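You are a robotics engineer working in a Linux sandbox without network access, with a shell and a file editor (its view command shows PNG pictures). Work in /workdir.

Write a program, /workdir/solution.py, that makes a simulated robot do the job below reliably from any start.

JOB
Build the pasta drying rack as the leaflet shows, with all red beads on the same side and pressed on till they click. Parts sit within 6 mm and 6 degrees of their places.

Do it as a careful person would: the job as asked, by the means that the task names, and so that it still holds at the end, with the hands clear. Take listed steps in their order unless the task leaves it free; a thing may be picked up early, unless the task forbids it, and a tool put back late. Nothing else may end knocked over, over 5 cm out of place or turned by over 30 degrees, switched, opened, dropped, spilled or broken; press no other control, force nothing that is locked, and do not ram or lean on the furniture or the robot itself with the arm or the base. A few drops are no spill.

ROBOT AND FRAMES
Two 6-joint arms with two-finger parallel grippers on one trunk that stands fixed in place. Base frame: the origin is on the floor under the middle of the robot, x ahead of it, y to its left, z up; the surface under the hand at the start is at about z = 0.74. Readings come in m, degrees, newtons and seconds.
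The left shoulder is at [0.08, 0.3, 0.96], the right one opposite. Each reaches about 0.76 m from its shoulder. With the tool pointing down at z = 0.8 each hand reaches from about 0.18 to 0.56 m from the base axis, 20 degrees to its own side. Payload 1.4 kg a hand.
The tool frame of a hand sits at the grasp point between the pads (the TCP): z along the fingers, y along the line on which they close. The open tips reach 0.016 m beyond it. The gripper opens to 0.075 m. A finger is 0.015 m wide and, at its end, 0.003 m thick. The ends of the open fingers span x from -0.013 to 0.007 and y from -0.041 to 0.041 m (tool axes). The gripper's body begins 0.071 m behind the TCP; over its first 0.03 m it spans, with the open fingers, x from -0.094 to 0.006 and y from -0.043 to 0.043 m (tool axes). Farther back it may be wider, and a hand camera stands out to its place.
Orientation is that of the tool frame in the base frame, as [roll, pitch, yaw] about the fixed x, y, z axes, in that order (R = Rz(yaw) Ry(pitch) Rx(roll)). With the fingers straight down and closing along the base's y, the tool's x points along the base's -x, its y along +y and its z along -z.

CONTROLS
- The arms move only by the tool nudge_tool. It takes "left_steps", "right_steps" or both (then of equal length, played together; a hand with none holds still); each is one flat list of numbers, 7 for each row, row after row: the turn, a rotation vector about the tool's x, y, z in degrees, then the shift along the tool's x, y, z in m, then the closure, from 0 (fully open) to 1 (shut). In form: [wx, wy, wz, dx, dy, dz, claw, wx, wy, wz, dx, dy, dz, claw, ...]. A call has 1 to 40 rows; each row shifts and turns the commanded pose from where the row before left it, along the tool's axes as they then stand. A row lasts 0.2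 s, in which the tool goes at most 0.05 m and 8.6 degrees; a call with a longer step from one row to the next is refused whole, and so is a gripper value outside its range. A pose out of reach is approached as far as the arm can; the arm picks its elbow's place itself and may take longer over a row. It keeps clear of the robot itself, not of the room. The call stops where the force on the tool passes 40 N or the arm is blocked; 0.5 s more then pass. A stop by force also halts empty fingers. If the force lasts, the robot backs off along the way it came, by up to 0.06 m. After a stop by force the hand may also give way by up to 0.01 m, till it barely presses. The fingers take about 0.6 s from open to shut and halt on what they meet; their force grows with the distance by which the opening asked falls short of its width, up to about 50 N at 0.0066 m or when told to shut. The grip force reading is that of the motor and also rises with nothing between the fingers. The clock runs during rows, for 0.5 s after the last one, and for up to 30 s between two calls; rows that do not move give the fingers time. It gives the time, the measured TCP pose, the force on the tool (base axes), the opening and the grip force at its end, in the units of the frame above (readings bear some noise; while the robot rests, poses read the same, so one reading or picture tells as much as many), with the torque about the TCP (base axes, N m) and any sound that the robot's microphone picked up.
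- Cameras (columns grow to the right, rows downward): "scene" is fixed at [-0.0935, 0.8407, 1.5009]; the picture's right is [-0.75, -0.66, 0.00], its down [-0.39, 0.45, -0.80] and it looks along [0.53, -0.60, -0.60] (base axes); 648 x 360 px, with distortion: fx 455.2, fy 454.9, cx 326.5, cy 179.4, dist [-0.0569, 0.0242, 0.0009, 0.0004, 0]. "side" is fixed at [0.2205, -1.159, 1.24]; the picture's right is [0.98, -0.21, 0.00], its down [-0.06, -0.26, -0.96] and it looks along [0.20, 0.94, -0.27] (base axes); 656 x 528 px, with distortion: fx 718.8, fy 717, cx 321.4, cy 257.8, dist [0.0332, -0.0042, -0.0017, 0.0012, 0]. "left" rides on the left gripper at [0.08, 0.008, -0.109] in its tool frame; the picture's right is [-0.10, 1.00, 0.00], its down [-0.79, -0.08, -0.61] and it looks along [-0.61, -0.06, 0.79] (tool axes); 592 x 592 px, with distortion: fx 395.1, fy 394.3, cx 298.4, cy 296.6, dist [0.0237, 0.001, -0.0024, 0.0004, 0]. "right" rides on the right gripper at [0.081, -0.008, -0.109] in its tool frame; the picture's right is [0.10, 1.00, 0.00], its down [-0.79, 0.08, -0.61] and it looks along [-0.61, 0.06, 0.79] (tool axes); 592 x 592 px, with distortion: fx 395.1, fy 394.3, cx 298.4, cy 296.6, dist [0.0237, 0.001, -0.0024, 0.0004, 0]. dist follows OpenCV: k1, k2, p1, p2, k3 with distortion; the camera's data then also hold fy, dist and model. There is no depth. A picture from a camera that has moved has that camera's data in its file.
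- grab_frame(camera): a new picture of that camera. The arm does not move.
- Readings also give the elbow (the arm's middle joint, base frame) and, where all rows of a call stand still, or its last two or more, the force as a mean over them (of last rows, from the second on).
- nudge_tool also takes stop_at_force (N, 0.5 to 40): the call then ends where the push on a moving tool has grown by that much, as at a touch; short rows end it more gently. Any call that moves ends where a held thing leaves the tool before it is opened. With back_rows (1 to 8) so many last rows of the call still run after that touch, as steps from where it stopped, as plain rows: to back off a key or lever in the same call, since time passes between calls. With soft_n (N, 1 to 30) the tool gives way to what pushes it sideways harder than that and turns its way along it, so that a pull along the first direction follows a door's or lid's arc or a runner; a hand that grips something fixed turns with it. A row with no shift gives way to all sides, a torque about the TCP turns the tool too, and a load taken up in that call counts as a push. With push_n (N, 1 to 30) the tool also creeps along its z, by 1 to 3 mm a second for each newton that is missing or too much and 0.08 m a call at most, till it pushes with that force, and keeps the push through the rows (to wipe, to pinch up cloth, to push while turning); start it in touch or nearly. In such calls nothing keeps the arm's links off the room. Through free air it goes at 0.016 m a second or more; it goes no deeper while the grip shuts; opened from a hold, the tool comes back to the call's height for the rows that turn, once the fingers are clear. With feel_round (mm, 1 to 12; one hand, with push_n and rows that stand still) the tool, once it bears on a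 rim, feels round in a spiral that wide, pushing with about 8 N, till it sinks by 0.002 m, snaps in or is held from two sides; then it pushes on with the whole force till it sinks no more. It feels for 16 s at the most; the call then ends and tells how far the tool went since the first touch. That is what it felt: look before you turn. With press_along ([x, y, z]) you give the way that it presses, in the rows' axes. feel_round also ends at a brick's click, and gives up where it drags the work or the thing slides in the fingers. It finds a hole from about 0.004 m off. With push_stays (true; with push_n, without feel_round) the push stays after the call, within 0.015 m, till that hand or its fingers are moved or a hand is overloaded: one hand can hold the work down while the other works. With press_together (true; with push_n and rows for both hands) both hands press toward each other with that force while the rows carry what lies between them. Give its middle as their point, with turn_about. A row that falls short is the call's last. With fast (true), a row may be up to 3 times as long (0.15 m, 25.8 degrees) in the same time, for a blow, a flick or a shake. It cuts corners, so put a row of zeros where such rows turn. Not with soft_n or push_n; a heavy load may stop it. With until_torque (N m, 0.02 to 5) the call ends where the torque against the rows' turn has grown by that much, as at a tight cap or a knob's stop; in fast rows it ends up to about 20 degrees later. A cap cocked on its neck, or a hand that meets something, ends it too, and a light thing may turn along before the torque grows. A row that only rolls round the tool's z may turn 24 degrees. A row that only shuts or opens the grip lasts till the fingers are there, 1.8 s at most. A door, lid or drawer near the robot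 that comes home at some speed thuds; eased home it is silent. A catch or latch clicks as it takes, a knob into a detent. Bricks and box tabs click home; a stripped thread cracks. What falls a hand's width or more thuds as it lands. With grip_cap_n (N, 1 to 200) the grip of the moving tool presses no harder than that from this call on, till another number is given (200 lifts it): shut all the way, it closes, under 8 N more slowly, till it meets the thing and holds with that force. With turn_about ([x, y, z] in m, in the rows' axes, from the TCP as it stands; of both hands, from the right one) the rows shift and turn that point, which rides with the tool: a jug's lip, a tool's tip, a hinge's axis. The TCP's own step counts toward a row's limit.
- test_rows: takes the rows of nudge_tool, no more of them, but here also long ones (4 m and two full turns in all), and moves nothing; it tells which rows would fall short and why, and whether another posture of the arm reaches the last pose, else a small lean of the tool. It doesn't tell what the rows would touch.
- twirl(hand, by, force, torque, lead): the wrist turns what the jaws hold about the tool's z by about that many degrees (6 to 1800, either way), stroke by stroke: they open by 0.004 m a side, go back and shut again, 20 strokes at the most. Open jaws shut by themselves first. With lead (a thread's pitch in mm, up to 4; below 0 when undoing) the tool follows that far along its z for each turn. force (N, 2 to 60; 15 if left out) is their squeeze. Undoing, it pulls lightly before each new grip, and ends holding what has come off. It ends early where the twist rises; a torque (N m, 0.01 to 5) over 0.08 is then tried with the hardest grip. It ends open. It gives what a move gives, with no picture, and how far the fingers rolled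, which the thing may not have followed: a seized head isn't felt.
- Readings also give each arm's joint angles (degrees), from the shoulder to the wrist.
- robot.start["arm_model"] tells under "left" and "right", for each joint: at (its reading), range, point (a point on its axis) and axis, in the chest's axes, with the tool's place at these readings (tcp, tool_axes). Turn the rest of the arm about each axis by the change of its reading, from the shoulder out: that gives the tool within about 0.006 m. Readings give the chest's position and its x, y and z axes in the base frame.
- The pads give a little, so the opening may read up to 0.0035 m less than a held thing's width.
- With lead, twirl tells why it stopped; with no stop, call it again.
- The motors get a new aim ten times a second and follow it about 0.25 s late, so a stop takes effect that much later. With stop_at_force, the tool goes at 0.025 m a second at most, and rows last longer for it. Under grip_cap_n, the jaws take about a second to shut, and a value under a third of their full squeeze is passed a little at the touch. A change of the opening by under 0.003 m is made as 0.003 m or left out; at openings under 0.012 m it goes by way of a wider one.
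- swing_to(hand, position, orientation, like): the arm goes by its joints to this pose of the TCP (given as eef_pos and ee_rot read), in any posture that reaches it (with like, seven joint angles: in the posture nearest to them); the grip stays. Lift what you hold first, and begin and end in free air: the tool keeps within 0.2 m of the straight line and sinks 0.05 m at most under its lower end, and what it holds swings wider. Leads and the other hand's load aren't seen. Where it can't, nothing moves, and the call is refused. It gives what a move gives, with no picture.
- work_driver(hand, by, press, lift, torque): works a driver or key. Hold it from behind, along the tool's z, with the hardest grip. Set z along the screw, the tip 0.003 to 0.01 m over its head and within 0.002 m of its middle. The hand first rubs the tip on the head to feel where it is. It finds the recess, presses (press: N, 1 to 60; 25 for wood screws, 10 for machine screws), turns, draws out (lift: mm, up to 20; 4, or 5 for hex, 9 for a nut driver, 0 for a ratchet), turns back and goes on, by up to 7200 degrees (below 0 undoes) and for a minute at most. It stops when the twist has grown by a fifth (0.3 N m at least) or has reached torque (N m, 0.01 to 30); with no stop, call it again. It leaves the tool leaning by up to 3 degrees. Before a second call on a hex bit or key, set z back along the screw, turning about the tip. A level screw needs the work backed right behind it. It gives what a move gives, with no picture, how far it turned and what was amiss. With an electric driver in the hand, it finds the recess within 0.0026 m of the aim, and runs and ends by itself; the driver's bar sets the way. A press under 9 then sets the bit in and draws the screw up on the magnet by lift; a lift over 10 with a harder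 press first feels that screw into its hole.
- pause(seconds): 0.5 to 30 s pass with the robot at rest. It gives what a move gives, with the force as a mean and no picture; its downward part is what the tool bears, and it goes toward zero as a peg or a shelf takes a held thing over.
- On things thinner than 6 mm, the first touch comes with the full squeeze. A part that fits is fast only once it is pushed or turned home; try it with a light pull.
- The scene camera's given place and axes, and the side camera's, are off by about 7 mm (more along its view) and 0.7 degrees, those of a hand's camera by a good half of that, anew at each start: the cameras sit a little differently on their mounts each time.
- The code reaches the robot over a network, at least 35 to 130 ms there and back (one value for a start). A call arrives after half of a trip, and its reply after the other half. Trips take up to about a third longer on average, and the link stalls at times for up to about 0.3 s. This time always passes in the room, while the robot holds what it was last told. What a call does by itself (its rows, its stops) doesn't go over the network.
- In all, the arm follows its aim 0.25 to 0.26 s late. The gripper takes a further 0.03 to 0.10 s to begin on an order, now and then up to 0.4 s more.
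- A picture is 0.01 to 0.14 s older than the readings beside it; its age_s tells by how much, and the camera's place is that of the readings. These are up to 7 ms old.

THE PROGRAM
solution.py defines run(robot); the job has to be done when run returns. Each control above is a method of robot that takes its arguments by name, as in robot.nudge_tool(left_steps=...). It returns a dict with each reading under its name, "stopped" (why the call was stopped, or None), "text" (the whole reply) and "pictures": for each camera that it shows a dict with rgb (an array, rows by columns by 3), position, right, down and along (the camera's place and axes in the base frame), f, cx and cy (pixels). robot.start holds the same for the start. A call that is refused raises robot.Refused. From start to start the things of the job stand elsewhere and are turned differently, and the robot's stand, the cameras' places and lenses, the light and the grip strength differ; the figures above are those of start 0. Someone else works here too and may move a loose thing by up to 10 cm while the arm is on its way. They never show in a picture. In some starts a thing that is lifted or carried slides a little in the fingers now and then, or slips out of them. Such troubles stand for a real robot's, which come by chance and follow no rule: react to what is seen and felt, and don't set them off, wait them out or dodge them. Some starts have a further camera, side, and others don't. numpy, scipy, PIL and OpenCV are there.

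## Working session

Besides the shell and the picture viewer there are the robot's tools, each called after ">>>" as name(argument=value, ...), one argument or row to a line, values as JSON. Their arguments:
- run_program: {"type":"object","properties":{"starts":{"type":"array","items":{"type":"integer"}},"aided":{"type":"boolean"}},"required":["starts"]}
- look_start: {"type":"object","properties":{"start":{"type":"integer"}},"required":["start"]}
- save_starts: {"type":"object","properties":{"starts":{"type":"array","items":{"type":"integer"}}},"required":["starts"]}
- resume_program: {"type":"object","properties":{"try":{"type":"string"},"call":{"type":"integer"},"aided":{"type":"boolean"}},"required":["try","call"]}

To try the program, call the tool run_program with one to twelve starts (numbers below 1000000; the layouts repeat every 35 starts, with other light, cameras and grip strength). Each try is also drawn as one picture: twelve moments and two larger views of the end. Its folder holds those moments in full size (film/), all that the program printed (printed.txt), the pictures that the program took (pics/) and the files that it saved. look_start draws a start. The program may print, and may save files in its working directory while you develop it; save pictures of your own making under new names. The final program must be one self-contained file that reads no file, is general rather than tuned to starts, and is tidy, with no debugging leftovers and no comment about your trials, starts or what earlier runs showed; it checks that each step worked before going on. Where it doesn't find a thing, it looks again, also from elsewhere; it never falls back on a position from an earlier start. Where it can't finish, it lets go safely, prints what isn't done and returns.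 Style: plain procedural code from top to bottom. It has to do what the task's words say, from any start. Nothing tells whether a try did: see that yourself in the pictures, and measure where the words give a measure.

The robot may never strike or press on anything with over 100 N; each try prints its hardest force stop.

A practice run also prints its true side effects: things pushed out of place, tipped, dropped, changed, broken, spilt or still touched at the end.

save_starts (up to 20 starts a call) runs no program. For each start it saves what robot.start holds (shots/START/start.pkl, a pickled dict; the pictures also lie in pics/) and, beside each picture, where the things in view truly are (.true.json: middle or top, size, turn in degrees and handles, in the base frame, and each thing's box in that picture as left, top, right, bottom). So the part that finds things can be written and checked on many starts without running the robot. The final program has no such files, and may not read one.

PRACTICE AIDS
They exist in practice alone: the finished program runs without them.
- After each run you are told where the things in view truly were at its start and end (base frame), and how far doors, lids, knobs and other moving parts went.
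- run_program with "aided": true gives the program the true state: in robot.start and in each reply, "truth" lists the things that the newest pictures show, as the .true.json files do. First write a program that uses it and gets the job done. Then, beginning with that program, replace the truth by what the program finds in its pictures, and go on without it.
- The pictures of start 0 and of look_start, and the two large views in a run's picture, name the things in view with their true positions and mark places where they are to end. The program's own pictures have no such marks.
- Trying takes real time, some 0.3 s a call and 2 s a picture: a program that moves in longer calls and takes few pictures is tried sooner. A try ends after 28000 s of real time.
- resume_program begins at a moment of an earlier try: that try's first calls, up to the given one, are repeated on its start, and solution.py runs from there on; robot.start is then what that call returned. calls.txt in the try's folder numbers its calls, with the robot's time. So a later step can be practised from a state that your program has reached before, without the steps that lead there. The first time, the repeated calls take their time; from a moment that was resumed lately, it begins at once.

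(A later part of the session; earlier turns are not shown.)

>>> run_program(
  starts=[178,179,180,181,182,183,185,186,187,188,189,190],
  aided=false,
)

```text
start 178: the program ran to its end; ended at 443 s after 218 calls; force stops 0; side effects: none; picture: runs/056_start178/film.png
truly, at the start (base frame, m): pasta rack foot middle [0.563, 0.044, 0.766], turned -96.0 degrees; flour tray middle [0.511, 0.496, 0.749], turned 32.0 degrees; rack upright middle [0.565, 0.327, 0.867], turned -60.0 degrees; rack upright middle [0.597, 0.272, 0.867], turned -60.0 degrees; drying rod middle [0.498, -0.193, 0.763], turned -91.0 degrees; drying rod middle [0.497, -0.233, 0.763], turned -91.0 degrees; drying rod middle [0.496, -0.273, 0.763], turned -91.0 degrees; drying rod middle [0.495, -0.313, 0.763], turned -91.0 degrees; drying rod middle [0.495, -0.353, 0.763], turned -91.0 degrees; drying rod middle [0.494, -0.393, 0.763], turned -91.0 degrees; end bead middle [0.412, 0.268, 0.757], turned 172.0 degrees; end bead middle [0.405, 0.214, 0.757], turned 172.0 degrees; end bead middle [0.398, 0.161, 0.757], turned 172.0 degrees; end bead middle [0.391, 0.107, 0.757], turned 172.0 degrees; end bead middle [0.384, 0.054, 0.757], turned 172.0 degrees; end bead middle [0.378, 0.0, 0.757], turned -7.0 degrees
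truly, at the end (base frame, m): pasta rack foot middle [0.564, 0.044, 0.766], turned -96.0 degrees; flour tray middle [0.565, 0.044, 0.767], turned -95.0 degrees; rack upright middle [0.553, -0.061, 0.873], turned -95.0 degrees; rack upright middle [0.574, 0.148, 0.873], turned -96.0 degrees; drying rod middle [0.498, -0.193, 0.763], turned -91.0 degrees; drying rod middle [0.497, -0.233, 0.763], turned -91.0 degrees; drying rod middle [0.496, -0.273, 0.763], turned -91.0 degrees; drying rod middle [0.495, -0.313, 0.763], turned -91.0 degrees; drying rod middle [0.495, -0.353, 0.763], turned -91.0 degrees; drying rod middle [0.494, -0.393, 0.763], turned -91.0 degrees; end bead middle [0.412, 0.268, 0.757], turned 172.0 degrees; end bead middle [0.405, 0.214, 0.757], turned 172.0 degrees; end bead middle [0.398, 0.161, 0.757], turned 172.0 degrees; end bead middle [0.391, 0.107, 0.757], turned 172.0 degrees; end bead middle [0.384, 0.054, 0.757], turned 172.0 degrees; end bead middle [0.378, 0.0, 0.757], turned -7.0 degrees
Trying again, as the upright 0 does not stand in its socket.
Trying again, as no arm can do it from there.
Trying again, as no arm can do it from there.
Trying again, as no arm can do it from there.
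Trying again, as no arm can do it from there.
Trying again, as no arm can do it from there.
Trying again, as no arm can do it from there.
Trying again, as no arm can do it from there.
Stopped: no arm can do it from there. Not done: rod 1, rod 2, rod 3, rod 4, rod 5, rod 6, bead 1, bead 2, bead 3, bead 4, bead 5, bead 6, last look at the tray, clearing the left hand, clearing the right hand.

start 179: the program ran to its end; ended at 2213 s after 944 calls; force stops 0; side effects: none; picture: runs/056_start179/film.png
truly, at the start (base frame, m): pasta rack foot middle [0.517, 0.115, 0.766], turned -109.0 degrees; flour tray middle [0.442, 0.553, 0.749], turned 145.0 degrees; rack upright middle [0.478, 0.393, 0.867], turned -89.0 degrees; rack upright middle [0.48, 0.329, 0.867], turned -89.0 degrees; drying rod middle [0.528, -0.139, 0.763], turned -92.0 degrees; drying rod middle [0.527, -0.179, 0.763], turned -92.0 degrees; drying rod middle [0.525, -0.219, 0.763], turned -92.0 degrees; drying rod middle [0.524, -0.259, 0.763], turned -92.0 degrees; drying rod middle [0.522, -0.299, 0.763], turned -92.0 degrees; drying rod middle [0.52, -0.339, 0.763], turned -92.0 degrees; end bead middle [0.33, 0.241, 0.757], turned 176.0 degrees; end bead middle [0.327, 0.187, 0.757], turned 176.0 degrees; end bead middle [0.323, 0.133, 0.757], turned 176.0 degrees; end bead middle [0.319, 0.079, 0.757], turned 176.0 degrees; end bead middle [0.316, 0.026, 0.757], turned 176.0 degrees; end bead middle [0.314, -0.028, 0.757], turned -3.0 degrees
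truly, at the end (base frame, m): pasta rack foot middle [0.533, 0.098, 0.766], turned -93.0 degrees; flour tray middle [0.534, 0.097, 0.767], turned 88.0 degrees; rack upright middle [0.528, -0.007, 0.873], turned -92.0 degrees; rack upright middle [0.538, 0.203, 0.873], turned -91.0 degrees; drying rod middle [0.633, 0.09, 0.972], turned -2.0 degrees; drying rod middle [0.594, 0.092, 0.972], turned -3.0 degrees; drying rod middle [0.553, 0.094, 0.972], turned -2.0 degrees; drying rod middle [0.514, 0.095, 0.972], turned -3.0 degrees; drying rod middle [0.473, 0.097, 0.972], turned -3.0 degrees; drying rod middle [0.433, 0.096, 0.972], turned -3.0 degrees; end bead middle [0.6, 0.221, 0.972], turned 177.0 degrees; end bead middle [0.638, 0.219, 0.972], turned 178.0 degrees; end bead middle [0.439, 0.224, 0.972], turned 177.0 degrees; end bead middle [0.479, 0.226, 0.972], turned 177.0 degrees; end bead middle [0.559, 0.222, 0.972], turned 178.0 degrees; end bead middle [0.52, 0.223, 0.972], turned 177.0 degrees
Trying again, as the bead 3 does not click.
The rack is built.

start 180: the program ran to its end; ended at 2168 s after 929 calls; force stops 0; side effects: none; picture: runs/056_start180/film.png
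truly, at the start (base frame, m): pasta rack foot middle [0.573, 0.106, 0.766], turned -63.0 degrees; flour tray middle [0.622, 0.549, 0.749], turned 2.0 degrees; rack upright middle [0.523, 0.394, 0.867], turned -83.0 degrees; rack upright middle [0.532, 0.331, 0.867], turned -83.0 degrees; drying rod middle [0.552, -0.126, 0.763], turned -106.0 degrees; drying rod middle [0.541, -0.164, 0.763], turned -106.0 degrees; drying rod middle [0.53, -0.203, 0.763], turned -106.0 degrees; drying rod middle [0.518, -0.241, 0.763], turned -106.0 degrees; drying rod middle [0.507, -0.28, 0.763], turned -106.0 degrees; drying rod middle [0.496, -0.318, 0.763], turned -106.0 degrees; end bead middle [0.402, 0.255, 0.757], turned 177.0 degrees; end bead middle [0.399, 0.201, 0.757], turned 177.0 degrees; end bead middle [0.396, 0.147, 0.757], turned 177.0 degrees; end bead middle [0.393, 0.093, 0.757], turned 177.0 degrees; end bead middle [0.391, 0.039, 0.757], turned 177.0 degrees; end bead middle [0.389, -0.014, 0.757], turned -2.0 degrees
truly, at the end (base frame, m): pasta rack foot middle [0.591, 0.115, 0.766], turned -89.0 degrees; flour tray middle [0.59, 0.117, 0.767], turned -89.0 degrees; rack upright middle [0.589, 0.22, 0.873], turned -88.0 degrees; rack upright middle [0.593, 0.01, 0.873], turned -89.0 degrees; drying rod middle [0.651, 0.112, 0.972], turned 1.0 degrees; drying rod middle [0.691, 0.114, 0.972], turned 1.0 degrees; drying rod middle [0.611, 0.111, 0.972], turned 1.0 degrees; drying rod middle [0.571, 0.11, 0.972], turned 1.0 degrees; drying rod middle [0.531, 0.109, 0.972], turned 1.0 degrees; drying rod middle [0.491, 0.111, 0.972], turned 1.0 degrees; end bead middle [0.609, 0.24, 0.972], turned -179.0 degrees; end bead middle [0.688, 0.242, 0.972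], turned -179.0 degrees; end bead middle [0.489, 0.239, 0.972], turned -179.0 degrees; end bead middle [0.569, 0.239, 0.972], turned -179.0 degrees; end bead middle [0.649, 0.241, 0.972], turned -179.0 degrees; end bead middle [0.528, 0.237, 0.972], turned -179.0 degrees
The rack is built.

start 181: the program ran to its end; ended at 2279 s after 994 calls; force stops 0; side effects: none; picture: runs/056_start181/film.png
truly, at the start (base frame, m): pasta rack foot middle [0.543, 0.044, 0.766], turned -108.0 degrees; flour tray middle [0.467, 0.555, 0.749], turned 11.0 degrees; rack upright middle [0.549, 0.332, 0.867], turned -90.0 degrees; rack upright middle [0.549, 0.268, 0.867], turned -90.0 degrees; drying rod middle [0.403, -0.175, 0.763], turned -74.0 degrees; drying rod middle [0.414, -0.213, 0.763], turned -74.0 degrees; drying rod middle [0.424, -0.252, 0.763], turned -74.0 degrees; drying rod middle [0.435, -0.29, 0.763], turned -74.0 degrees; drying rod middle [0.446, -0.329, 0.763], turned -74.0 degrees; drying rod middle [0.457, -0.367, 0.763], turned -74.0 degrees; end bead middle [0.331, 0.19, 0.757], turned -179.0 degrees; end bead middle [0.332, 0.136, 0.757], turned -179.0 degrees; end bead middle [0.334, 0.082, 0.757], turned -179.0 degrees; end bead middle [0.336, 0.028, 0.757], turned -179.0 degrees; end bead middle [0.338, -0.026, 0.757], turned -179.0 degrees; end bead middle [0.34, -0.08, 0.757], turned 2.0 degrees
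truly, at the end (base frame, m): pasta rack foot middle [0.556, 0.074, 0.766], turned -99.0 degrees; flour tray middle [0.556, 0.074, 0.767], turned -99.0 degrees; rack upright middle [0.574, 0.178, 0.873], turned -98.0 degrees; rack upright middle [0.539, -0.029, 0.873], turned -100.0 degrees; drying rod middle [0.497, 0.081, 0.972], turned 171.0 degrees; drying rod middle [0.458, 0.089, 0.972], turned -9.0 degrees; drying rod middle [0.536, 0.075, 0.972], turned -10.0 degrees; drying rod middle [0.576, 0.068, 0.972], turned -10.0 degrees; drying rod middle [0.615, 0.061, 0.972], turned -10.0 degrees; drying rod middle [0.654, 0.055, 0.972], turned -10.0 degrees; end bead middle [0.676, 0.182, 0.972], turned 170.0 degrees; end bead middle [0.637, 0.188, 0.972], turned 170.0 degrees; end bead middle [0.597, 0.195, 0.972], turned 170.0 degrees; end bead middle [0.557, 0.201, 0.972], turned 170.0 degrees; end bead middle [0.518, 0.208, 0.972], turned 171.0 degrees; end bead middle [0.479, 0.216, 0.972], turned 171.0 degrees
Trying again, as the rod 5 is stuck.
The rack is built.

start 182: the program ran to its end; ended at 2271 s after 951 calls; force stops 0; side effects: none; picture: runs/056_start182/film.png
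truly, at the start (base frame, m): pasta rack foot middle [0.602, 0.061, 0.766], turned -176.0 degrees; flour tray middle [0.524, 0.589, 0.749], turned -14.0 degrees; rack upright middle [0.57, 0.392, 0.867], turned -72.0 degrees; rack upright middle [0.59, 0.331, 0.867], turned -72.0 degrees; drying rod middle [0.531, -0.117, 0.763], turned -112.0 degrees; drying rod middle [0.516, -0.154, 0.763], turned -112.0 degrees; drying rod middle [0.5, -0.191, 0.763], turned -112.0 degrees; drying rod middle [0.485, -0.228, 0.763], turned -112.0 degrees; drying rod middle [0.47, -0.265, 0.763], turned -112.0 degrees; drying rod middle [0.455, -0.302, 0.763], turned -112.0 degrees; end bead middle [0.378, 0.304, 0.757], turned -177.0 degrees; end bead middle [0.382, 0.251, 0.757], turned -177.0 degrees; end bead middle [0.386, 0.197, 0.757], turned -177.0 degrees; end bead middle [0.389, 0.143, 0.757], turned -177.0 degrees; end bead middle [0.393, 0.089, 0.757], turned -177.0 degrees; end bead middle [0.398, 0.035, 0.757], turned 4.0 degrees
truly, at the end (base frame, m): pasta rack foot middle [0.598, 0.095, 0.766], turned -96.0 degrees; flour tray middle [0.6, 0.096, 0.767], turned -96.0 degrees; rack upright middle [0.61, 0.199, 0.873], turned -96.0 degrees; rack upright middle [0.587, -0.009, 0.873], turned -97.0 degrees; drying rod middle [0.578, 0.094, 0.972], turned -6.0 degrees; drying rod middle [0.698, 0.081, 0.972], turned -7.0 degrees; drying rod middle [0.658, 0.086, 0.972], turned -6.0 degrees; drying rod middle [0.619, 0.09, 0.972], turned -6.0 degrees; drying rod middle [0.539, 0.099, 0.972], turned -6.0 degrees; drying rod middle [0.499, 0.104, 0.972], turned -7.0 degrees; end bead middle [0.633, 0.218, 0.972], turned 174.0 degrees; end bead middle [0.673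, 0.213, 0.972], turned 173.0 degrees; end bead middle [0.712, 0.208, 0.972], turned 173.0 degrees; end bead middle [0.553, 0.227, 0.972], turned 174.0 degrees; end bead middle [0.592, 0.222, 0.972], turned 174.0 degrees; end bead middle [0.514, 0.231, 0.972], turned 173.0 degrees
The rack is built.

start 183: the program ran to its end; ended at 2364 s after 1042 calls; force stops 0; side effects: none; picture: runs/056_start183/film.png
truly, at the start (base frame, m): pasta rack foot middle [0.666, 0.017, 0.766], turned -81.0 degrees; flour tray middle [0.555, 0.446, 0.749], turned -178.0 degrees; rack upright middle [0.635, 0.293, 0.867], turned -84.0 degrees; rack upright middle [0.642, 0.229, 0.867], turned -84.0 degrees; drying rod middle [0.534, -0.212, 0.763], turned -78.0 degrees; drying rod middle [0.543, -0.251, 0.763], turned -78.0 degrees; drying rod middle [0.552, -0.29, 0.763], turned -78.0 degrees; drying rod middle [0.56, -0.329, 0.763], turned -78.0 degrees; drying rod middle [0.569, -0.368, 0.763], turned -78.0 degrees; drying rod middle [0.577, -0.408, 0.763], turned -78.0 degrees; end bead middle [0.464, 0.155, 0.757], turned -172.0 degrees; end bead middle [0.472, 0.101, 0.757], turned -172.0 degrees; end bead middle [0.48, 0.048, 0.757], turned -172.0 degrees; end bead middle [0.488, -0.005, 0.757], turned -172.0 degrees; end bead middle [0.496, -0.059, 0.757], turned -172.0 degrees; end bead middle [0.505, -0.112, 0.757], turned 9.0 degrees
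truly, at the end (base frame, m): pasta rack foot middle [0.648, 0.024, 0.766], turned -88.0 degrees; flour tray middle [0.646, 0.025, 0.767], turned 92.0 degrees; rack upright middle [0.644, 0.13, 0.873], turned -88.0 degrees; rack upright middle [0.652, -0.081, 0.873], turned -88.0 degrees; drying rod middle [0.709, 0.023, 0.972], turned -178.0 degrees; drying rod middle [0.748, 0.024, 0.972], turned -178.0 degrees; drying rod middle [0.668, 0.021, 0.972], turned 2.0 degrees; drying rod middle [0.629, 0.02, 0.972], turned 2.0 degrees; drying rod middle [0.588, 0.019, 0.972], turned -178.0 degrees; drying rod middle [0.548, 0.017, 0.972], turned 2.0 degrees; end bead middle [0.744, 0.152, 0.972], turned -178.0 degrees; end bead middle [0.704, 0.151, 0.972], turned -178.0 degrees; end bead middle [0.664, 0.15, 0.972], turned -178.0 degrees; end bead middle [0.624, 0.149, 0.972], turned -178.0 degrees; end bead middle [0.583, 0.148, 0.972], turned -178.0 degrees; end bead middle [0.543, 0.145, 0.972], turned 2.0 degrees
Trying again, as the rod 5 is not seen where it should be.
Trying again, as the bead 0 does not go in.
The rack is built.

start 185: the program ran to its end; ended at 2101 s after 911 calls; force stops 0; side effects: none; picture: runs/056_start185/film.png
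truly, at the start (base frame, m): pasta rack foot middle [0.505, 0.139, 0.766], turned -81.0 degrees; flour tray middle [0.609, 0.61, 0.749], turned -92.0 degrees; rack upright middle [0.536, 0.419, 0.867], turned -94.0 degrees; rack upright middle [0.531, 0.355, 0.867], turned -94.0 degrees; drying rod middle [0.537, -0.1, 0.763], turned -92.0 degrees; drying rod middle [0.536, -0.14, 0.763], turned -92.0 degrees; drying rod middle [0.535, -0.18, 0.763], turned -92.0 degrees; drying rod middle [0.534, -0.22, 0.763], turned -92.0 degrees; drying rod middle [0.532, -0.26, 0.763], turned -92.0 degrees; drying rod middle [0.531, -0.3, 0.763], turned -92.0 degrees; end bead middle [0.33, 0.294, 0.757], turned -180.0 degrees; end bead middle [0.331, 0.24, 0.757], turned -180.0 degrees; end bead middle [0.332, 0.186, 0.757], turned -180.0 degrees; end bead middle [0.332, 0.132, 0.757], turned -180.0 degrees; end bead middle [0.333, 0.078, 0.757], turned -180.0 degrees; end bead middle [0.335, 0.024, 0.757], turned 1.0 degrees
truly, at the end (base frame, m): pasta rack foot middle [0.562, 0.118, 0.766], turned -92.0 degrees; flour tray middle [0.561, 0.117, 0.767], turned -91.0 degrees; rack upright middle [0.565, 0.222, 0.873], turned -91.0 degrees; rack upright middle [0.559, 0.013, 0.873], turned -92.0 degrees; drying rod middle [0.662, 0.111, 0.972], turned -2.0 degrees; drying rod middle [0.622, 0.112, 0.972], turned -2.0 degrees; drying rod middle [0.582, 0.113, 0.972], turned -2.0 degrees; drying rod middle [0.542, 0.114, 0.972], turned -2.0 degrees; drying rod middle [0.502, 0.117, 0.972], turned -2.0 degrees; drying rod middle [0.462, 0.114, 0.972], turned -2.0 degrees; end bead middle [0.466, 0.243, 0.972], turned 178.0 degrees; end bead middle [0.626, 0.241, 0.972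], turned 178.0 degrees; end bead middle [0.666, 0.24, 0.972], turned 178.0 degrees; end bead middle [0.586, 0.242, 0.972], turned 178.0 degrees; end bead middle [0.546, 0.243, 0.972], turned 178.0 degrees; end bead middle [0.506, 0.245, 0.972], turned 178.0 degrees
Trying again, as the tray is not seen where it should be.
The rack is built.

start 186: the program ran to its end; ended at 2027 s after 875 calls; force stops 0; side effects: none; picture: runs/056_start186/film.png
truly, at the start (base frame, m): pasta rack foot middle [0.514, 0.147, 0.766], turned -86.0 degrees; flour tray middle [0.391, 0.601, 0.749], turned 174.0 degrees; rack upright middle [0.534, 0.475, 0.867], turned -84.0 degrees; rack upright middle [0.541, 0.412, 0.867], turned -84.0 degrees; drying rod middle [0.525, -0.081, 0.763], turned -95.0 degrees; drying rod middle [0.522, -0.121, 0.763], turned -95.0 degrees; drying rod middle [0.518, -0.161, 0.763], turned -95.0 degrees; drying rod middle [0.514, -0.201, 0.763], turned -95.0 degrees; drying rod middle [0.511, -0.24, 0.763], turned -95.0 degrees; drying rod middle [0.507, -0.28, 0.763], turned -95.0 degrees; end bead middle [0.352, 0.341, 0.757], turned -174.0 degrees; end bead middle [0.358, 0.287, 0.757], turned -174.0 degrees; end bead middle [0.365, 0.233, 0.757], turned -174.0 degrees; end bead middle [0.371, 0.18, 0.757], turned -174.0 degrees; end bead middle [0.377, 0.126, 0.757], turned -174.0 degrees; end bead middle [0.385, 0.073, 0.757], turned 7.0 degrees
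truly, at the end (base frame, m): pasta rack foot middle [0.563, 0.146, 0.766], turned -91.0 degrees; flour tray middle [0.563, 0.145, 0.767], turned 89.0 degrees; rack upright middle [0.565, 0.25, 0.873], turned -91.0 degrees; rack upright middle [0.561, 0.042, 0.873], turned -92.0 degrees; drying rod middle [0.663, 0.141, 0.972], turned -2.0 degrees; drying rod middle [0.623, 0.143, 0.972], turned -1.0 degrees; drying rod middle [0.583, 0.144, 0.972], turned -1.0 degrees; drying rod middle [0.543, 0.145, 0.972], turned -1.0 degrees; drying rod middle [0.503, 0.146, 0.972], turned -1.0 degrees; drying rod middle [0.462, 0.148, 0.972], turned -1.0 degrees; end bead middle [0.586, 0.272, 0.972], turned 178.0 degrees; end bead middle [0.626, 0.271, 0.972], turned 179.0 degrees; end bead middle [0.666, 0.27, 0.972], turned 178.0 degrees; end bead middle [0.546, 0.274, 0.972], turned 179.0 degrees; end bead middle [0.506, 0.275, 0.972], turned 179.0 degrees; end bead middle [0.465, 0.276, 0.972], turned 179.0 degrees
The rack is built.

start 187: the program ran to its end; ended at 2499 s after 1103 calls; force stops 0; side effects: none; picture: runs/056_start187/film.png
truly, at the start (base frame, m): pasta rack foot middle [0.477, -0.072, 0.766], turned -97.0 degrees; flour tray middle [0.405, 0.401, 0.749], turned -34.0 degrees; rack upright middle [0.481, 0.217, 0.867], turned -80.0 degrees; rack upright middle [0.493, 0.154, 0.867], turned -80.0 degrees; drying rod middle [0.429, -0.289, 0.763], turned -84.0 degrees; drying rod middle [0.433, -0.329, 0.763], turned -84.0 degrees; drying rod middle [0.438, -0.368, 0.763], turned -84.0 degrees; drying rod middle [0.442, -0.408, 0.763], turned -84.0 degrees; drying rod middle [0.446, -0.448, 0.763], turned -84.0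 degrees; drying rod middle [0.451, -0.488, 0.763], turned -84.0 degrees; end bead middle [0.294, 0.171, 0.757], turned -177.0 degrees; end bead middle [0.298, 0.118, 0.757], turned -177.0 degrees; end bead middle [0.301, 0.064, 0.757], turned -177.0 degrees; end bead middle [0.305, 0.01, 0.757], turned -177.0 degrees; end bead middle [0.309, -0.044, 0.757], turned -177.0 degrees; end bead middle [0.313, -0.098, 0.757], turned 4.0 degrees
truly, at the end (base frame, m): pasta rack foot middle [0.51, -0.056, 0.766], turned -98.0 degrees; flour tray middle [0.509, -0.054, 0.767], turned -98.0 degrees; rack upright middle [0.524, 0.047, 0.873], turned -98.0 degrees; rack upright middle [0.495, -0.16, 0.873], turned -98.0 degrees; drying rod middle [0.41, -0.044, 0.972], turned -8.0 degrees; drying rod middle [0.45, -0.051, 0.972], turned -8.0 degrees; drying rod middle [0.489, -0.057, 0.972], turned -8.0 degrees; drying rod middle [0.528, -0.061, 0.972], turned -8.0 degrees; drying rod middle [0.568, -0.067, 0.972], turned -8.0 degrees; drying rod middle [0.608, -0.072, 0.972], turned -8.0 degrees; end bead middle [0.626, 0.055, 0.972], turned 172.0 degrees; end bead middle [0.585, 0.06, 0.972], turned 172.0 degrees; end bead middle [0.546, 0.066, 0.972], turned 172.0 degrees; end bead middle [0.506, 0.071, 0.972], turned 172.0 degrees; end bead middle [0.467, 0.077, 0.972], turned 172.0 degrees; end bead middle [0.427, 0.083, 0.972], turned 172.0 degrees
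Trying again, as the upright 0 is caught on its socket.
Trying again, as the tray is not seen where it should be.
Trying again, as the rod 5 is stuck.
The rack is built.

start 188: the program ran to its end; ended at 2042 s after 910 calls; force stops 0; side effects: none; picture: runs/056_start188/film.png
truly, at the start (base frame, m): pasta rack foot middle [0.606, 0.101, 0.766], turned -179.0 degrees; flour tray middle [0.636, 0.557, 0.749], turned 2.0 degrees; rack upright middle [0.566, 0.39, 0.867], turned -65.0 degrees; rack upright middle [0.592, 0.332, 0.867], turned -65.0 degrees; drying rod middle [0.539, -0.144, 0.763], turned -92.0 degrees; drying rod middle [0.538, -0.184, 0.763], turned -92.0 degrees; drying rod middle [0.536, -0.224, 0.763], turned -92.0 degrees; drying rod middle [0.535, -0.264, 0.763], turned -92.0 degrees; drying rod middle [0.534, -0.303, 0.763], turned -92.0 degrees; drying rod middle [0.532, -0.343, 0.763], turned -92.0 degrees; end bead middle [0.392, 0.337, 0.757], turned -178.0 degrees; end bead middle [0.394, 0.283, 0.757], turned -178.0 degrees; end bead middle [0.396, 0.229, 0.757], turned -178.0 degrees; end bead middle [0.399, 0.175, 0.757], turned -178.0 degrees; end bead middle [0.401, 0.121, 0.757], turned -178.0 degrees; end bead middle [0.404, 0.067, 0.757], turned 3.0 degrees
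truly, at the end (base frame, m): pasta rack foot middle [0.598, 0.092, 0.766], turned -95.0 degrees; flour tray middle [0.596, 0.092, 0.767], turned -95.0 degrees; rack upright middle [0.59, -0.011, 0.873], turned -95.0 degrees; rack upright middle [0.607, 0.197, 0.873], turned -95.0 degrees; drying rod middle [0.698, 0.083, 0.972], turned -4.0 degrees; drying rod middle [0.658, 0.086, 0.972], turned -5.0 degrees; drying rod middle [0.619, 0.089, 0.972], turned -5.0 degrees; drying rod middle [0.578, 0.093, 0.972], turned -5.0 degrees; drying rod middle [0.538, 0.096, 0.972], turned -5.0 degrees; drying rod middle [0.499, 0.099, 0.972], turned -5.0 degrees; end bead middle [0.589, 0.221, 0.972], turned 175.0 degrees; end bead middle [0.629, 0.217, 0.972], turned 175.0 degrees; end bead middle [0.708, 0.211, 0.972], turned 176.0 degrees; end bead middle [0.548, 0.224, 0.972], turned 175.0 degrees; end bead middle [0.509, 0.227, 0.972], turned 175.0 degrees; end bead middle [0.669, 0.214, 0.972], turned 175.0 degrees
Trying again, as the foot is not seen where it should be.
The rack is built.

start 189: the program ran to its end; ended at 2222 s after 937 calls; force stops 0; side effects: none; picture: runs/056_start189/film.png
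truly, at the start (base frame, m): pasta rack foot middle [0.588, -0.001, 0.766], turned -85.0 degrees; flour tray middle [0.51, 0.439, 0.749], turned 106.0 degrees; rack upright middle [0.617, 0.28, 0.867], turned -110.0 degrees; rack upright middle [0.595, 0.22, 0.867], turned -110.0 degrees; drying rod middle [0.502, -0.196, 0.763], turned -102.0 degrees; drying rod middle [0.494, -0.235, 0.763], turned -102.0 degrees; drying rod middle [0.485, -0.274, 0.763], turned -102.0 degrees; drying rod middle [0.477, -0.313, 0.763], turned -102.0 degrees; drying rod middle [0.469, -0.353, 0.763], turned -102.0 degrees; drying rod middle [0.461, -0.392, 0.763], turned -102.0 degrees; end bead middle [0.425, 0.244, 0.757], turned 171.0 degrees; end bead middle [0.417, 0.19, 0.757], turned 171.0 degrees; end bead middle [0.41, 0.137, 0.757], turned 171.0 degrees; end bead middle [0.402, 0.083, 0.757], turned 171.0 degrees; end bead middle [0.395, 0.03, 0.757], turned 171.0 degrees; end bead middle [0.388, -0.024, 0.757], turned -8.0 degrees
truly, at the end (base frame, m): pasta rack foot middle [0.584, 0.003, 0.766], turned -93.0 degrees; flour tray middle [0.584, 0.004, 0.767], turned 87.0 degrees; rack upright middle [0.578, -0.101, 0.873], turned -94.0 degrees; rack upright middle [0.591, 0.108, 0.873], turned -93.0 degrees; drying rod middle [0.683, -0.006, 0.972], turned -4.0 degrees; drying rod middle [0.644, -0.004, 0.972], turned -4.0 degrees; drying rod middle [0.604, -0.001, 0.972], turned -4.0 degrees; drying rod middle [0.564, 0.001, 0.972], turned -3.0 degrees; drying rod middle [0.524, 0.004, 0.972], turned -4.0 degrees; drying rod middle [0.484, 0.007, 0.972], turned -4.0 degrees; end bead middle [0.611, 0.127, 0.972], turned 176.0 degrees; end bead middle [0.652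, 0.124, 0.972], turned 176.0 degrees; end bead middle [0.692, 0.122, 0.972], turned 176.0 degrees; end bead middle [0.571, 0.129, 0.972], turned 177.0 degrees; end bead middle [0.492, 0.136, 0.972], turned 176.0 degrees; end bead middle [0.532, 0.132, 0.972], turned 176.0 degrees
The rack is built.

start 190: the program ran to its end; ended at 2135 s after 916 calls; force stops 0; side effects: none; picture: runs/056_start190/film.png
truly, at the start (base frame, m): pasta rack foot middle [0.494, -0.05, 0.766], turned -83.0 degrees; flour tray middle [0.538, 0.432, 0.749], turned 18.0 degrees; rack upright middle [0.529, 0.257, 0.867], turned -109.0 degrees; rack upright middle [0.519, 0.192, 0.868], turned -109.0 degrees; drying rod middle [0.526, -0.295, 0.763], turned -115.0 degrees; drying rod middle [0.509, -0.331, 0.763], turned -115.0 degrees; drying rod middle [0.493, -0.367, 0.763], turned -115.0 degrees; drying rod middle [0.476, -0.403, 0.763], turned -115.0 degrees; drying rod middle [0.459, -0.44, 0.763], turned -115.0 degrees; drying rod middle [0.442, -0.476, 0.763], turned -115.0 degrees; end bead middle [0.357, 0.082, 0.757], turned 171.0 degrees; end bead middle [0.35, 0.029, 0.757], turned 171.0 degrees; end bead middle [0.342, -0.025, 0.757], turned 171.0 degrees; end bead middle [0.335, -0.078, 0.757], turned 171.0 degrees; end bead middle [0.327, -0.132, 0.757], turned 171.0 degrees; end bead middle [0.321, -0.185, 0.757], turned -8.0 degrees
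truly, at the end (base frame, m): pasta rack foot middle [0.55, -0.023, 0.766], turned -96.0 degrees; flour tray middle [0.55, -0.023, 0.767], turned -95.0 degrees; rack upright middle [0.56, 0.081, 0.873], turned -96.0 degrees; rack upright middle [0.539, -0.128, 0.873], turned -97.0 degrees; drying rod middle [0.649, -0.038, 0.972], turned -6.0 degrees; drying rod middle [0.609, -0.035, 0.972], turned -6.0 degrees; drying rod middle [0.569, -0.029, 0.972], turned -6.0 degrees; drying rod middle [0.529, -0.024, 0.972], turned -6.0 degrees; drying rod middle [0.489, -0.02, 0.972], turned -6.0 degrees; drying rod middle [0.449, -0.014, 0.972], turned -6.0 degrees; end bead middle [0.662, 0.09, 0.972], turned 174.0 degrees; end bead middle [0.502, 0.108, 0.972], turned 174.0 degrees; end bead middle [0.581, 0.099, 0.972], turned 174.0 degrees; end bead middle [0.622, 0.093, 0.972], turned 174.0 degrees; end bead middle [0.462, 0.114, 0.972], turned 174.0 degrees; end bead middle [0.541, 0.104, 0.972], turned 174.0 degrees
Trying again, as the tray is not seen where it should be.
Trying again, as the tray is not seen where it should be.
The rack is built.
```

View /workdir/runs/056_start178/film.png

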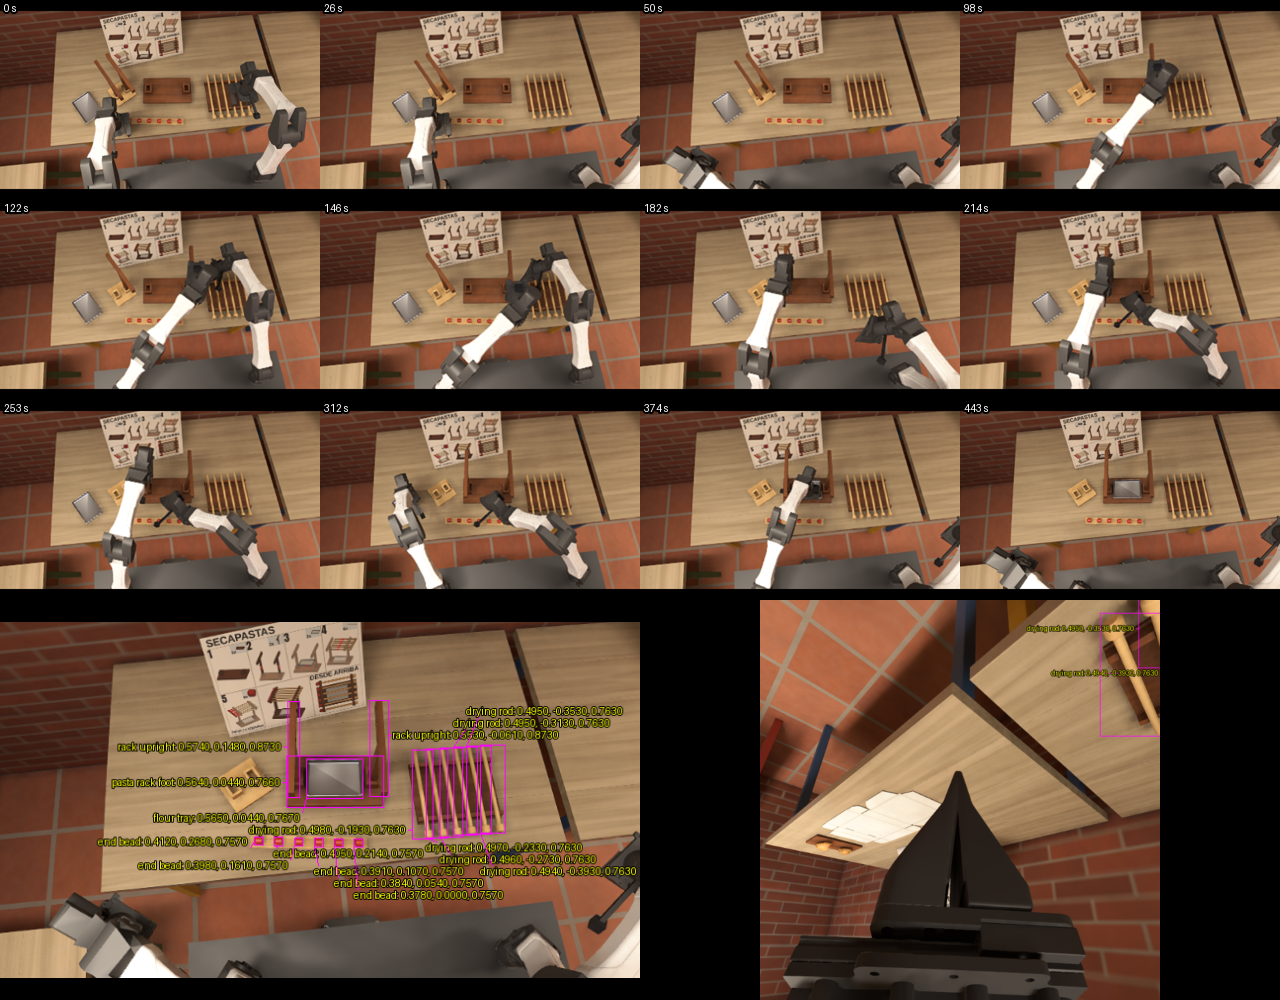

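View /workdir/runs/056_start187/film.png

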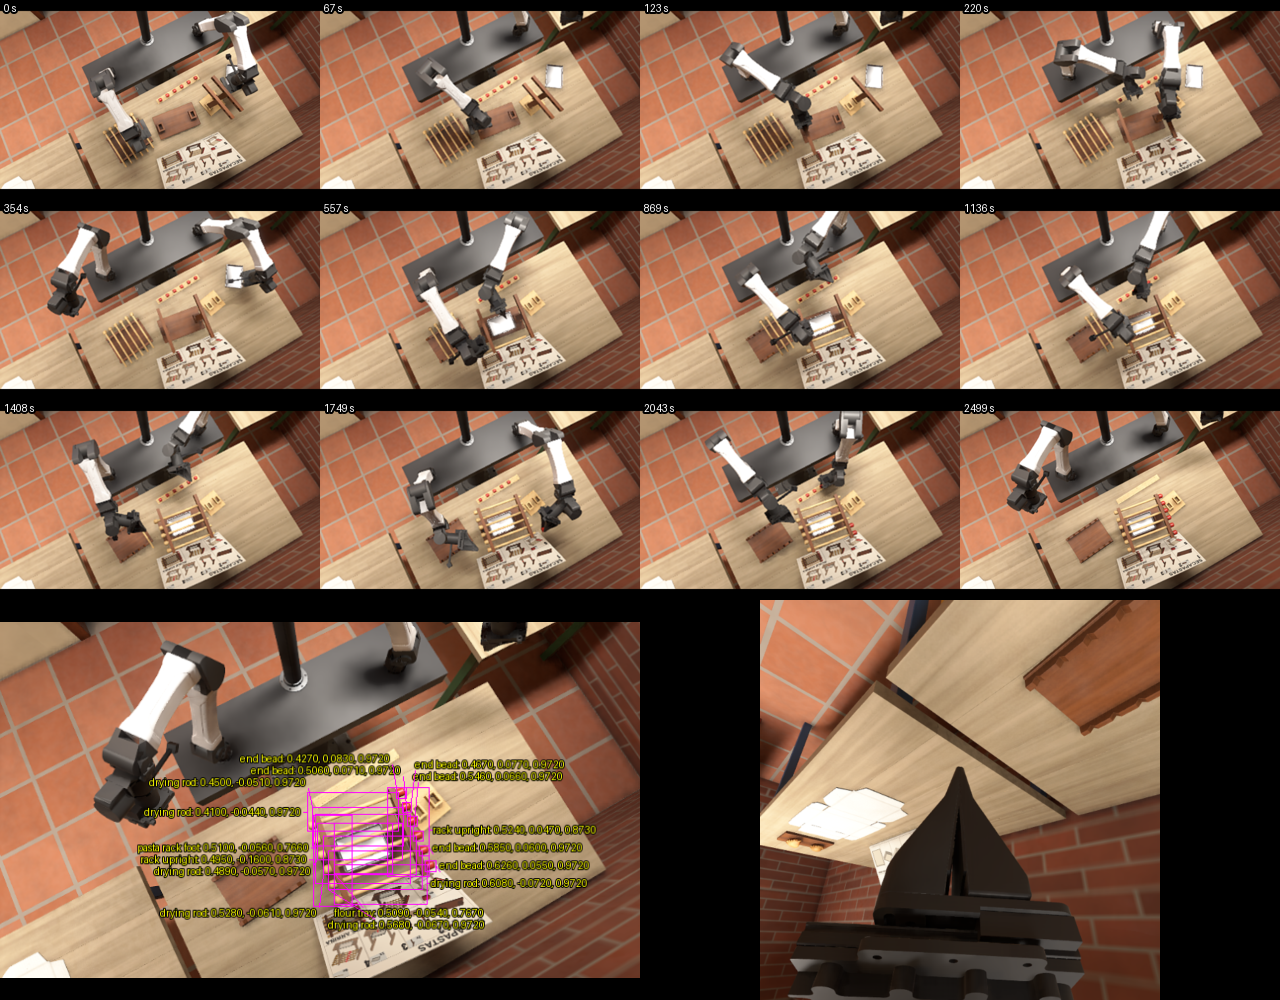

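```bash
cd /workdir && cmp solution.py final_056.py && ls runs/056_start178 && cat src/k_handling.py src/l_foot.py
```

```text
calls.txt
film
film.png
pics
printed.txt
solution.py
# ---------------------------------------------------------------- taking and leaving things

BACK = shift(0, 0, -0.06)
WEIGHTS = {'upright': ((0, 0, 0.16), 1.3), 'tray': ((0, 0, 0), 0.8), 'rod': ((0.11, 0, 0), 0.22)}


def raised(T, height):
    return shift(0, 0, height) @ T


def choose(options, width, ignore=(), most=np.inf):
    """Of options (cost, hand, tool poses, plan), the plan that best keeps the arm from its limits and from things."""
    around, fingers, rated = {hand: obstacles(hand, ignore, False) for hand in HANDS}, hand_balls(width), []
    for cost, hand, poses, plan in options:
        found = list(itertools.takewhile(lambda entry: entry[1] > 2, (joints_for(hand, T) for T in poses)))
        if len(found) == len(poses):
            postures, rooms = zip(*found)
            cost += sum(math.exp(-room / 7) for room in rooms) + 3 * math.exp((2 - min(rooms)) / 2.5)
            rated.append((cost, hand, poses, postures, plan))
    least, best = most, None
    for cost, hand, poses, postures, plan in sorted(rated, key=lambda entry: entry[0]):
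        for T, q in zip(poses, postures):
            if cost < least:
                balls = arm_balls(hand, q, fingers)
                # The farther a part is from the fingertips, the less exactly its place is known.
                room = (gaps(balls, around[hand]) / (0.002 + 0.06 * length(balls[:, :3] - T[:3, 3]).clip(0, 0.2))).min()
                cost += 2 * math.exp(-2 * room) if room > 0 else np.inf
        if cost < least:
            least, best = cost, plan
    log('choose', round(least, 2), len(rated))
    if best is None:
        raise NoWay('no arm can do it from there')
    return best


def park(hand):
    arms[hand]['closure'] = 1.0
    travel(hand, PARK[hand])


def go(hand, T, then=()):
    """Takes the tool to a pose, from where it will go on to others. An idle arm that is in the way is parked."""
    other, tool = OTHER[hand], tool_balls(hand)
    q, room = joints_for(hand, T)
    if room < 0.5:
        raise NoWay('a place is out of reach')
    if not held(other):
        theirs = obstacles(hand)['arm']
        if min(between_arms(arm_balls(hand, joints_for(hand, U)[0], tool), theirs) for U in (T, *then)) < 0.03:
            park(other)
    try:
        travel(hand, q)
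    except NoWay:
        if held(other):
            raise
        park(other)
        travel(hand, q)


def watch(hands, *names):
    """Looks with the hands' cameras, and makes sure that each thing is seen, and that nobody has moved it."""
    before, unseen = list(map(where, names)), look(hands, names)
    for name, T in zip(names, before):
        if name in unseen or length((where(name) - T)[:3, 3]) > 0.025 and not carrier(name):
            raise Unseen(name)


def approach(hand, name, grip, opening, tolerance, back=BACK):
    """Brings the open fingers round a thing; grip is the tool's pose in the thing's frame."""
    near = grip @ shift(*back[:3, 3] * 0.47)
    arms[hand].update(closure=1 - opening / 0.075, back=back)
    go(hand, where(name) @ grip @ back, [where(name) @ grip])
    watch([hand], name)
    arms[hand]['way out'] = where(name) @ grip @ back
    slide(hand, where(name) @ near)
    watch([hand], name)
    settle(hand, where(name) @ near, tolerance * 2)
    slide(hand, where(name) @ grip, 0.006)
    settle(hand, where(name) @ grip, tolerance)
    watch([hand], name)
    if not settle(hand, where(name) @ grip, tolerance) and not settle(hand, where(name) @ grip, tolerance * 1.6):
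        raise Failed('the fingers do not get round the ' + name)


def bear(hand, name):
    """Lets the arm allow for the weight of what it holds, or for none."""
    middle, weight = WEIGHTS.get(name and name.split()[0], ((0, 0, 0), 0))
    arms[hand]['load'] = apply(frames[name]['pose'] if name else np.eye(4), middle), np.array([0, 0, -weight])
    arms[hand]['trim'] = np.zeros(6)


def pinch(hand, name, width):
    set_fingers(hand, 0)
    arms[hand]['held width'] = arms[hand]['width']
    log('  width', arms[hand]['width'])
    if not max(width - 0.004, 0.001) < arms[hand]['width'] < width + 0.003:
        raise Unseen(name)


def clasp(hand, name, grip, flat):
    """Lets a thing that the fingers have pinched ride on the hand."""
    frames[name]['taken from'] = frames[name]['parent'], frames[name]['pose']
    set_play(name, spread([0.7, 1, 0.7], [1.5, 1, 1.5]), grip)
    loosen(name, 1)
    attach(name, hand)
    insist(name, hand, np.eye(4), spread([50, 0.2, 50], [0.2 if flat else 50, 50, 0.2 if flat else 50]), grip)
    set_play(name, spread([2, 0.3, 2], [0.7, 3, 0.7]), grip)
    bear(hand, name)
    arms[hand]['way out'] = None


def let_go(hand, name, parent, opening, way_out):
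    attach(name, parent)
    bear(hand, None)
    arms[hand]['way out'] = way_out
    set_fingers(hand, opening)


def withdraw(hand):
    """Takes a hand back out of the tight place that it is in, if any."""
    if arms[hand].get('way out') is not None:
        try:
            slide(hand, arms[hand]['way out'])
        except NoWay:
            back_off(hand)
        arms[hand]['way out'] = None


def holding(name, T):
    """The tool's pose that puts the held thing at T."""
    return T @ inverse(frames[name]['pose'])


def set_down(hand):
    """Puts what a hand holds back where it was taken from, or else down on what is below it."""
    name = held(hand)
    parent, T = frames[name]['taken from']
    try:
        go(hand, holding(name, raised(where(parent) @ T, 0.05)))
        look([hand], [name])
        for height in (0.036, 0.03, 0.025, 0.02):
            settle(hand, raised(where(parent) @ T, height), spread([0.6, 0.6, 1.5], 1), frames[name]['pose'])
        goal = holding(name, where(parent) @ T)
    except NoWay:
        parent, tool, around = None, tool_balls(hand), obstacles(hand, other=False)
        goal = next(U for U in (raised(where(hand), -depth) for depth in np.arange(0, 1, 0.002))
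                    if joints_for(hand, raised(U, -0.002))[1] < 1 or clearance(moved_balls(U, tool), around) < 0.002)
    slide(hand, goal, 0.005)
    let_go(hand, name, parent, arms[hand]['width'] + 0.012, where(hand) @ arms[hand]['back'])
    set_play(name, spread(1.5, 2))
    loosen(name, 1)
    withdraw(hand)


def miss_of(name, T, point=np.eye(4)):
    """How far a frame on a thing is from T, in mm and degrees."""
    return twist_of(inverse(T) @ where(name) @ point) / spread(1, 1)


def enter(hand, name, point, mouth, check, look_anew=None):
    """Puts a frame on the held thing into the opening at mouth(), whose x axis leads in. Joints that start from
    rest jerk, so it takes a run-up. Runs that end short of the opening show how to correct the aim."""
    aim, gains = np.zeros(6), itertools.chain([0.9, 0.6, 0.5], itertools.repeat(0.35))

    def tool_for(depth):
        return holding(name, mouth() @ shift(depth * MM, 0, 0) @ from_twist((aim + aside) * spread(1, 1)) @ inverse(point))

    def run_to(depth):
        start, near = tool_for(-25), tool_for(-10)
        path = straight(hand, where(hand), start, 0.008)[0]
        glide(hand, path + path[-1:] + straight(hand, start, near, 0.005)[0] + straight(hand, near, tool_for(depth), 0.003)[0])

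    def rehearse():
        run_to(-3)
        miss = miss_of(name, mouth() @ shift(-3 * MM, 0, 0), point)
        aim[:] = np.clip(aim - next(gains) * (miss - aside), [-5] * 3 + [-1] * 3, [5] * 3 + [1] * 3)

    def looked(pushed):
        check(pushed)
        return miss_of(name, mouth(), point)

    for attempt, (y, z) in enumerate(((0, 0), (0, 0), (0, 1.3), (0, -1.3), (1.3, 0), (-1.3, 0))):
        aside = np.array([0, y, z, 0, 0, 0])
        for _ in range(1 if attempt else 3):
            rehearse()
        if look_anew and attempt in (2, 4):
            look_anew(name)
        for _ in range(3):
            surprise = length((miss_of(name, mouth(), point) - looked(0))[1:3])
            log('  surprise', surprise.round(1))
            rehearse()
            if surprise < 0.8:
                break
        run_to(8)
        log('  pushed', miss_of(name, mouth(), point).round(1))
        miss = looked(1)
        log('  seen', miss.round(1), 'aim', aim.round(1))
        if 1 < miss[0] < 5 and length(miss[1:3]) < 1.5:
            slide(hand, tool_for(11), 0.003)
            miss = looked(1)
            log('  seen', miss.round(1))
        if miss[0] > 5 and length(miss[1:3]) < 2.5:
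            return
    raise Failed('the %s does not go in' % name)


# ---------------------------------------------------------------- the foot

RUN_UP = np.array(grid(range(-410, -120, 40), (-100, 100), [PLATE_TOP + HOLE_HEIGHT])) * MM     # where rods are held out


def outline(half_x, half_y):
    """Balls along the edge of a flat thing."""
    return np.array([(x, y, 4, 0) for x in np.linspace(-half_x, half_x, 15) for y in np.linspace(-half_y, half_y, 9)
                     if abs(x) == half_x or abs(y) == half_y]) * MM


def on_the_table(name):
    """The blocks that a thing may meet when it is drawn over the table."""
    around = obstacles('left', family(name), False)
    return {key: around[key][1:] for key in ('into', 'half', 'round')} | {'arm': None}


def room_at_site(T, edge, around):
    """How far a flat thing at T is from the others, or its middle from where the table may end."""
    return min(clearance(moved_balls(T, edge), around), cv2.pointPolygonTest(state['table'], tuple(T[:2, 3]), True) + 0.02)


def site_cost(T, around):
    """How awkward it is to build on a foot at T: the holes must be in reach, and rods and wrists need room."""
    T = T if T[1, 0] > 0 else T @ rot_z(180)
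    x, y = T[:2, 3]
    bearing = math.atan2(y, x) / DEG
    beads, heads = (abs(apply(inverse(T), [where(name)[:3, 3] for name in names])) for names in (BEADS, RODS))
    left, right = (length((apply(T, [side, 0.03, 0]) - SHOULDER[hand][:3, 3])[:2]) for hand, side in zip(HANDS, (0.23, -0.23)))
    excesses = [(0.015 - room_at_site(T, outline(134.3, 73.7), around)) / 0.008,
                (0.03 - gaps(np.c_[apply(T, RUN_UP), [0.012] * len(RUN_UP)], around).min()) / 0.012,
                (math.hypot(x, y) - 0.625) / 0.025, (left - 0.567) / 0.012, (right - 0.595) / 0.012,
                (0.17 - beads[:, 1].min()) / 0.017, (0.065 - length((heads[:, :2] - 0.115).clip(0)).min()) / 0.02]
    return np.exp(excesses).sum() + ((heading(T) - 78 - max(bearing, 0)) / 12) ** 2 + ((bearing - 5) / 20) ** 2


def drag_way(name, goal, edge):
    """Poses on a way over the table that keeps a thing clear of the others, or None."""
    around, start, ways = on_the_table(name), where(name), []
    turn = (heading(goal) - heading(start) + 180) % 360 - 180
    shares = np.linspace(0, 1, int(max(length((goal - start)[:2, 3]) / 0.006, abs(turn) / 2)) + 3)
    for bow in [np.zeros(2)] + list(state['random'].normal(size=(60, 2)) * 0.04):
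        way = [on_table(*start[:2, 3] + (goal - start)[:2, 3] * share + bow * math.sin(share * math.pi), heading(start) + turn * share)
               for share in shares]
        room = [room_at_site(T, edge, around) for T in way]
        ways.append((min(min(room) - min(0.02, room[0], room[-1]), 0) - 0.02 * length(bow), way))
    spare, way = max(ways, key=lambda entry: entry[0])
    return way if spare > -0.008 else None


def draw(name, goal, grips, edge, opening):
    """Takes hold of a thing and draws it over the table toward a goal, as far as one grip allows.
    The grips are given as the tool's pose on the thing, the width between the fingers and a cost."""
    options, ways = [], filter(None, (drag_way(name, goal @ rot_z(flip), edge) for flip in (0, 180)))
    for whole, share, hand, (grip, width, cost) in itertools.product(ways, (1, 0.7, 0.4), HANDS, grips):
        way = whole[:math.ceil(len(whole) * share)]
        poses = [way[i] @ grip for i in np.linspace(0, len(way) - 1, 5).astype(int)] + [way[i] @ grip @ BACK for i in (0, -1)]
        options.append((cost + len(whole) / 10 + 5 * (1 - share), hand, poses, (hand, grip, width, way)))
    hand, grip, width, way = choose(options, opening, [name])
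    park(OTHER[hand])
    approach(hand, name, grip, opening, spread(2.5, [1.5, 3, 1.5]))
    pinch(hand, name, width)
    hold = inverse(where(name)) @ where(hand)
    attach(name, hand)
    try:
        glide(hand, [joints_for(hand, T @ hold)[0] for T in way[1:]])
        lag = (way[-1] - where(name))[:2, 3]       # the soft arm trails, and is led on by as much
        path, room = straight(hand, way[-1] @ hold, shift(*lag, 0) @ way[-1] @ hold, 0.006)
        log('  lag', (lag / MM).round(), round(room))
        if 0.004 < length(lag) < 0.04 and room > 3:
            glide(hand, path)
    finally:
        let_go(hand, name, None, opening, where(hand) @ BACK)
        put_on_table(name, where(name), 6, 3)
    withdraw(hand)
    take_view(hand, [name])
    watch([hand], name)


def set_up_foot():
    """Draws the bare foot to where both arms can work on the rack, if it does not stand well."""
    grips = [(shift(side * SOCKET * MM, 0, 0.045) @ rot_z(turn) @ rot_y(180 - pitch), 0.0386 if turn % 180 else 0.0524, 0)
             for side, turn, pitch in itertools.product((-1, 1), range(0, 360, 90), range(-30, 61, 10))]
    for _ in range(5):
        around, now = on_the_table('foot'), where('foot')
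        sites = [on_table(*site) for site in grid(np.arange(0.46, 0.7, 0.01), np.arange(-0.3, 0.3, 0.01), range(58, 100, 5))]
        costs = [site_cost(T, around) + length((T - now)[:2, 3]) * 2 for T in sites]
        log('site', round(site_cost(now, around), 2), round(min(costs), 2), sites[np.argmin(costs)][:2, 3], round(heading(sites[np.argmin(costs)])))
        if site_cost(now, around) < min(costs) + 0.7 or family('foot')[1:]:
            break
        draw('foot', sites[np.argmin(costs)], grips, outline(134.3, 73.7), 0.072)
    state['site'] = where('foot')
```

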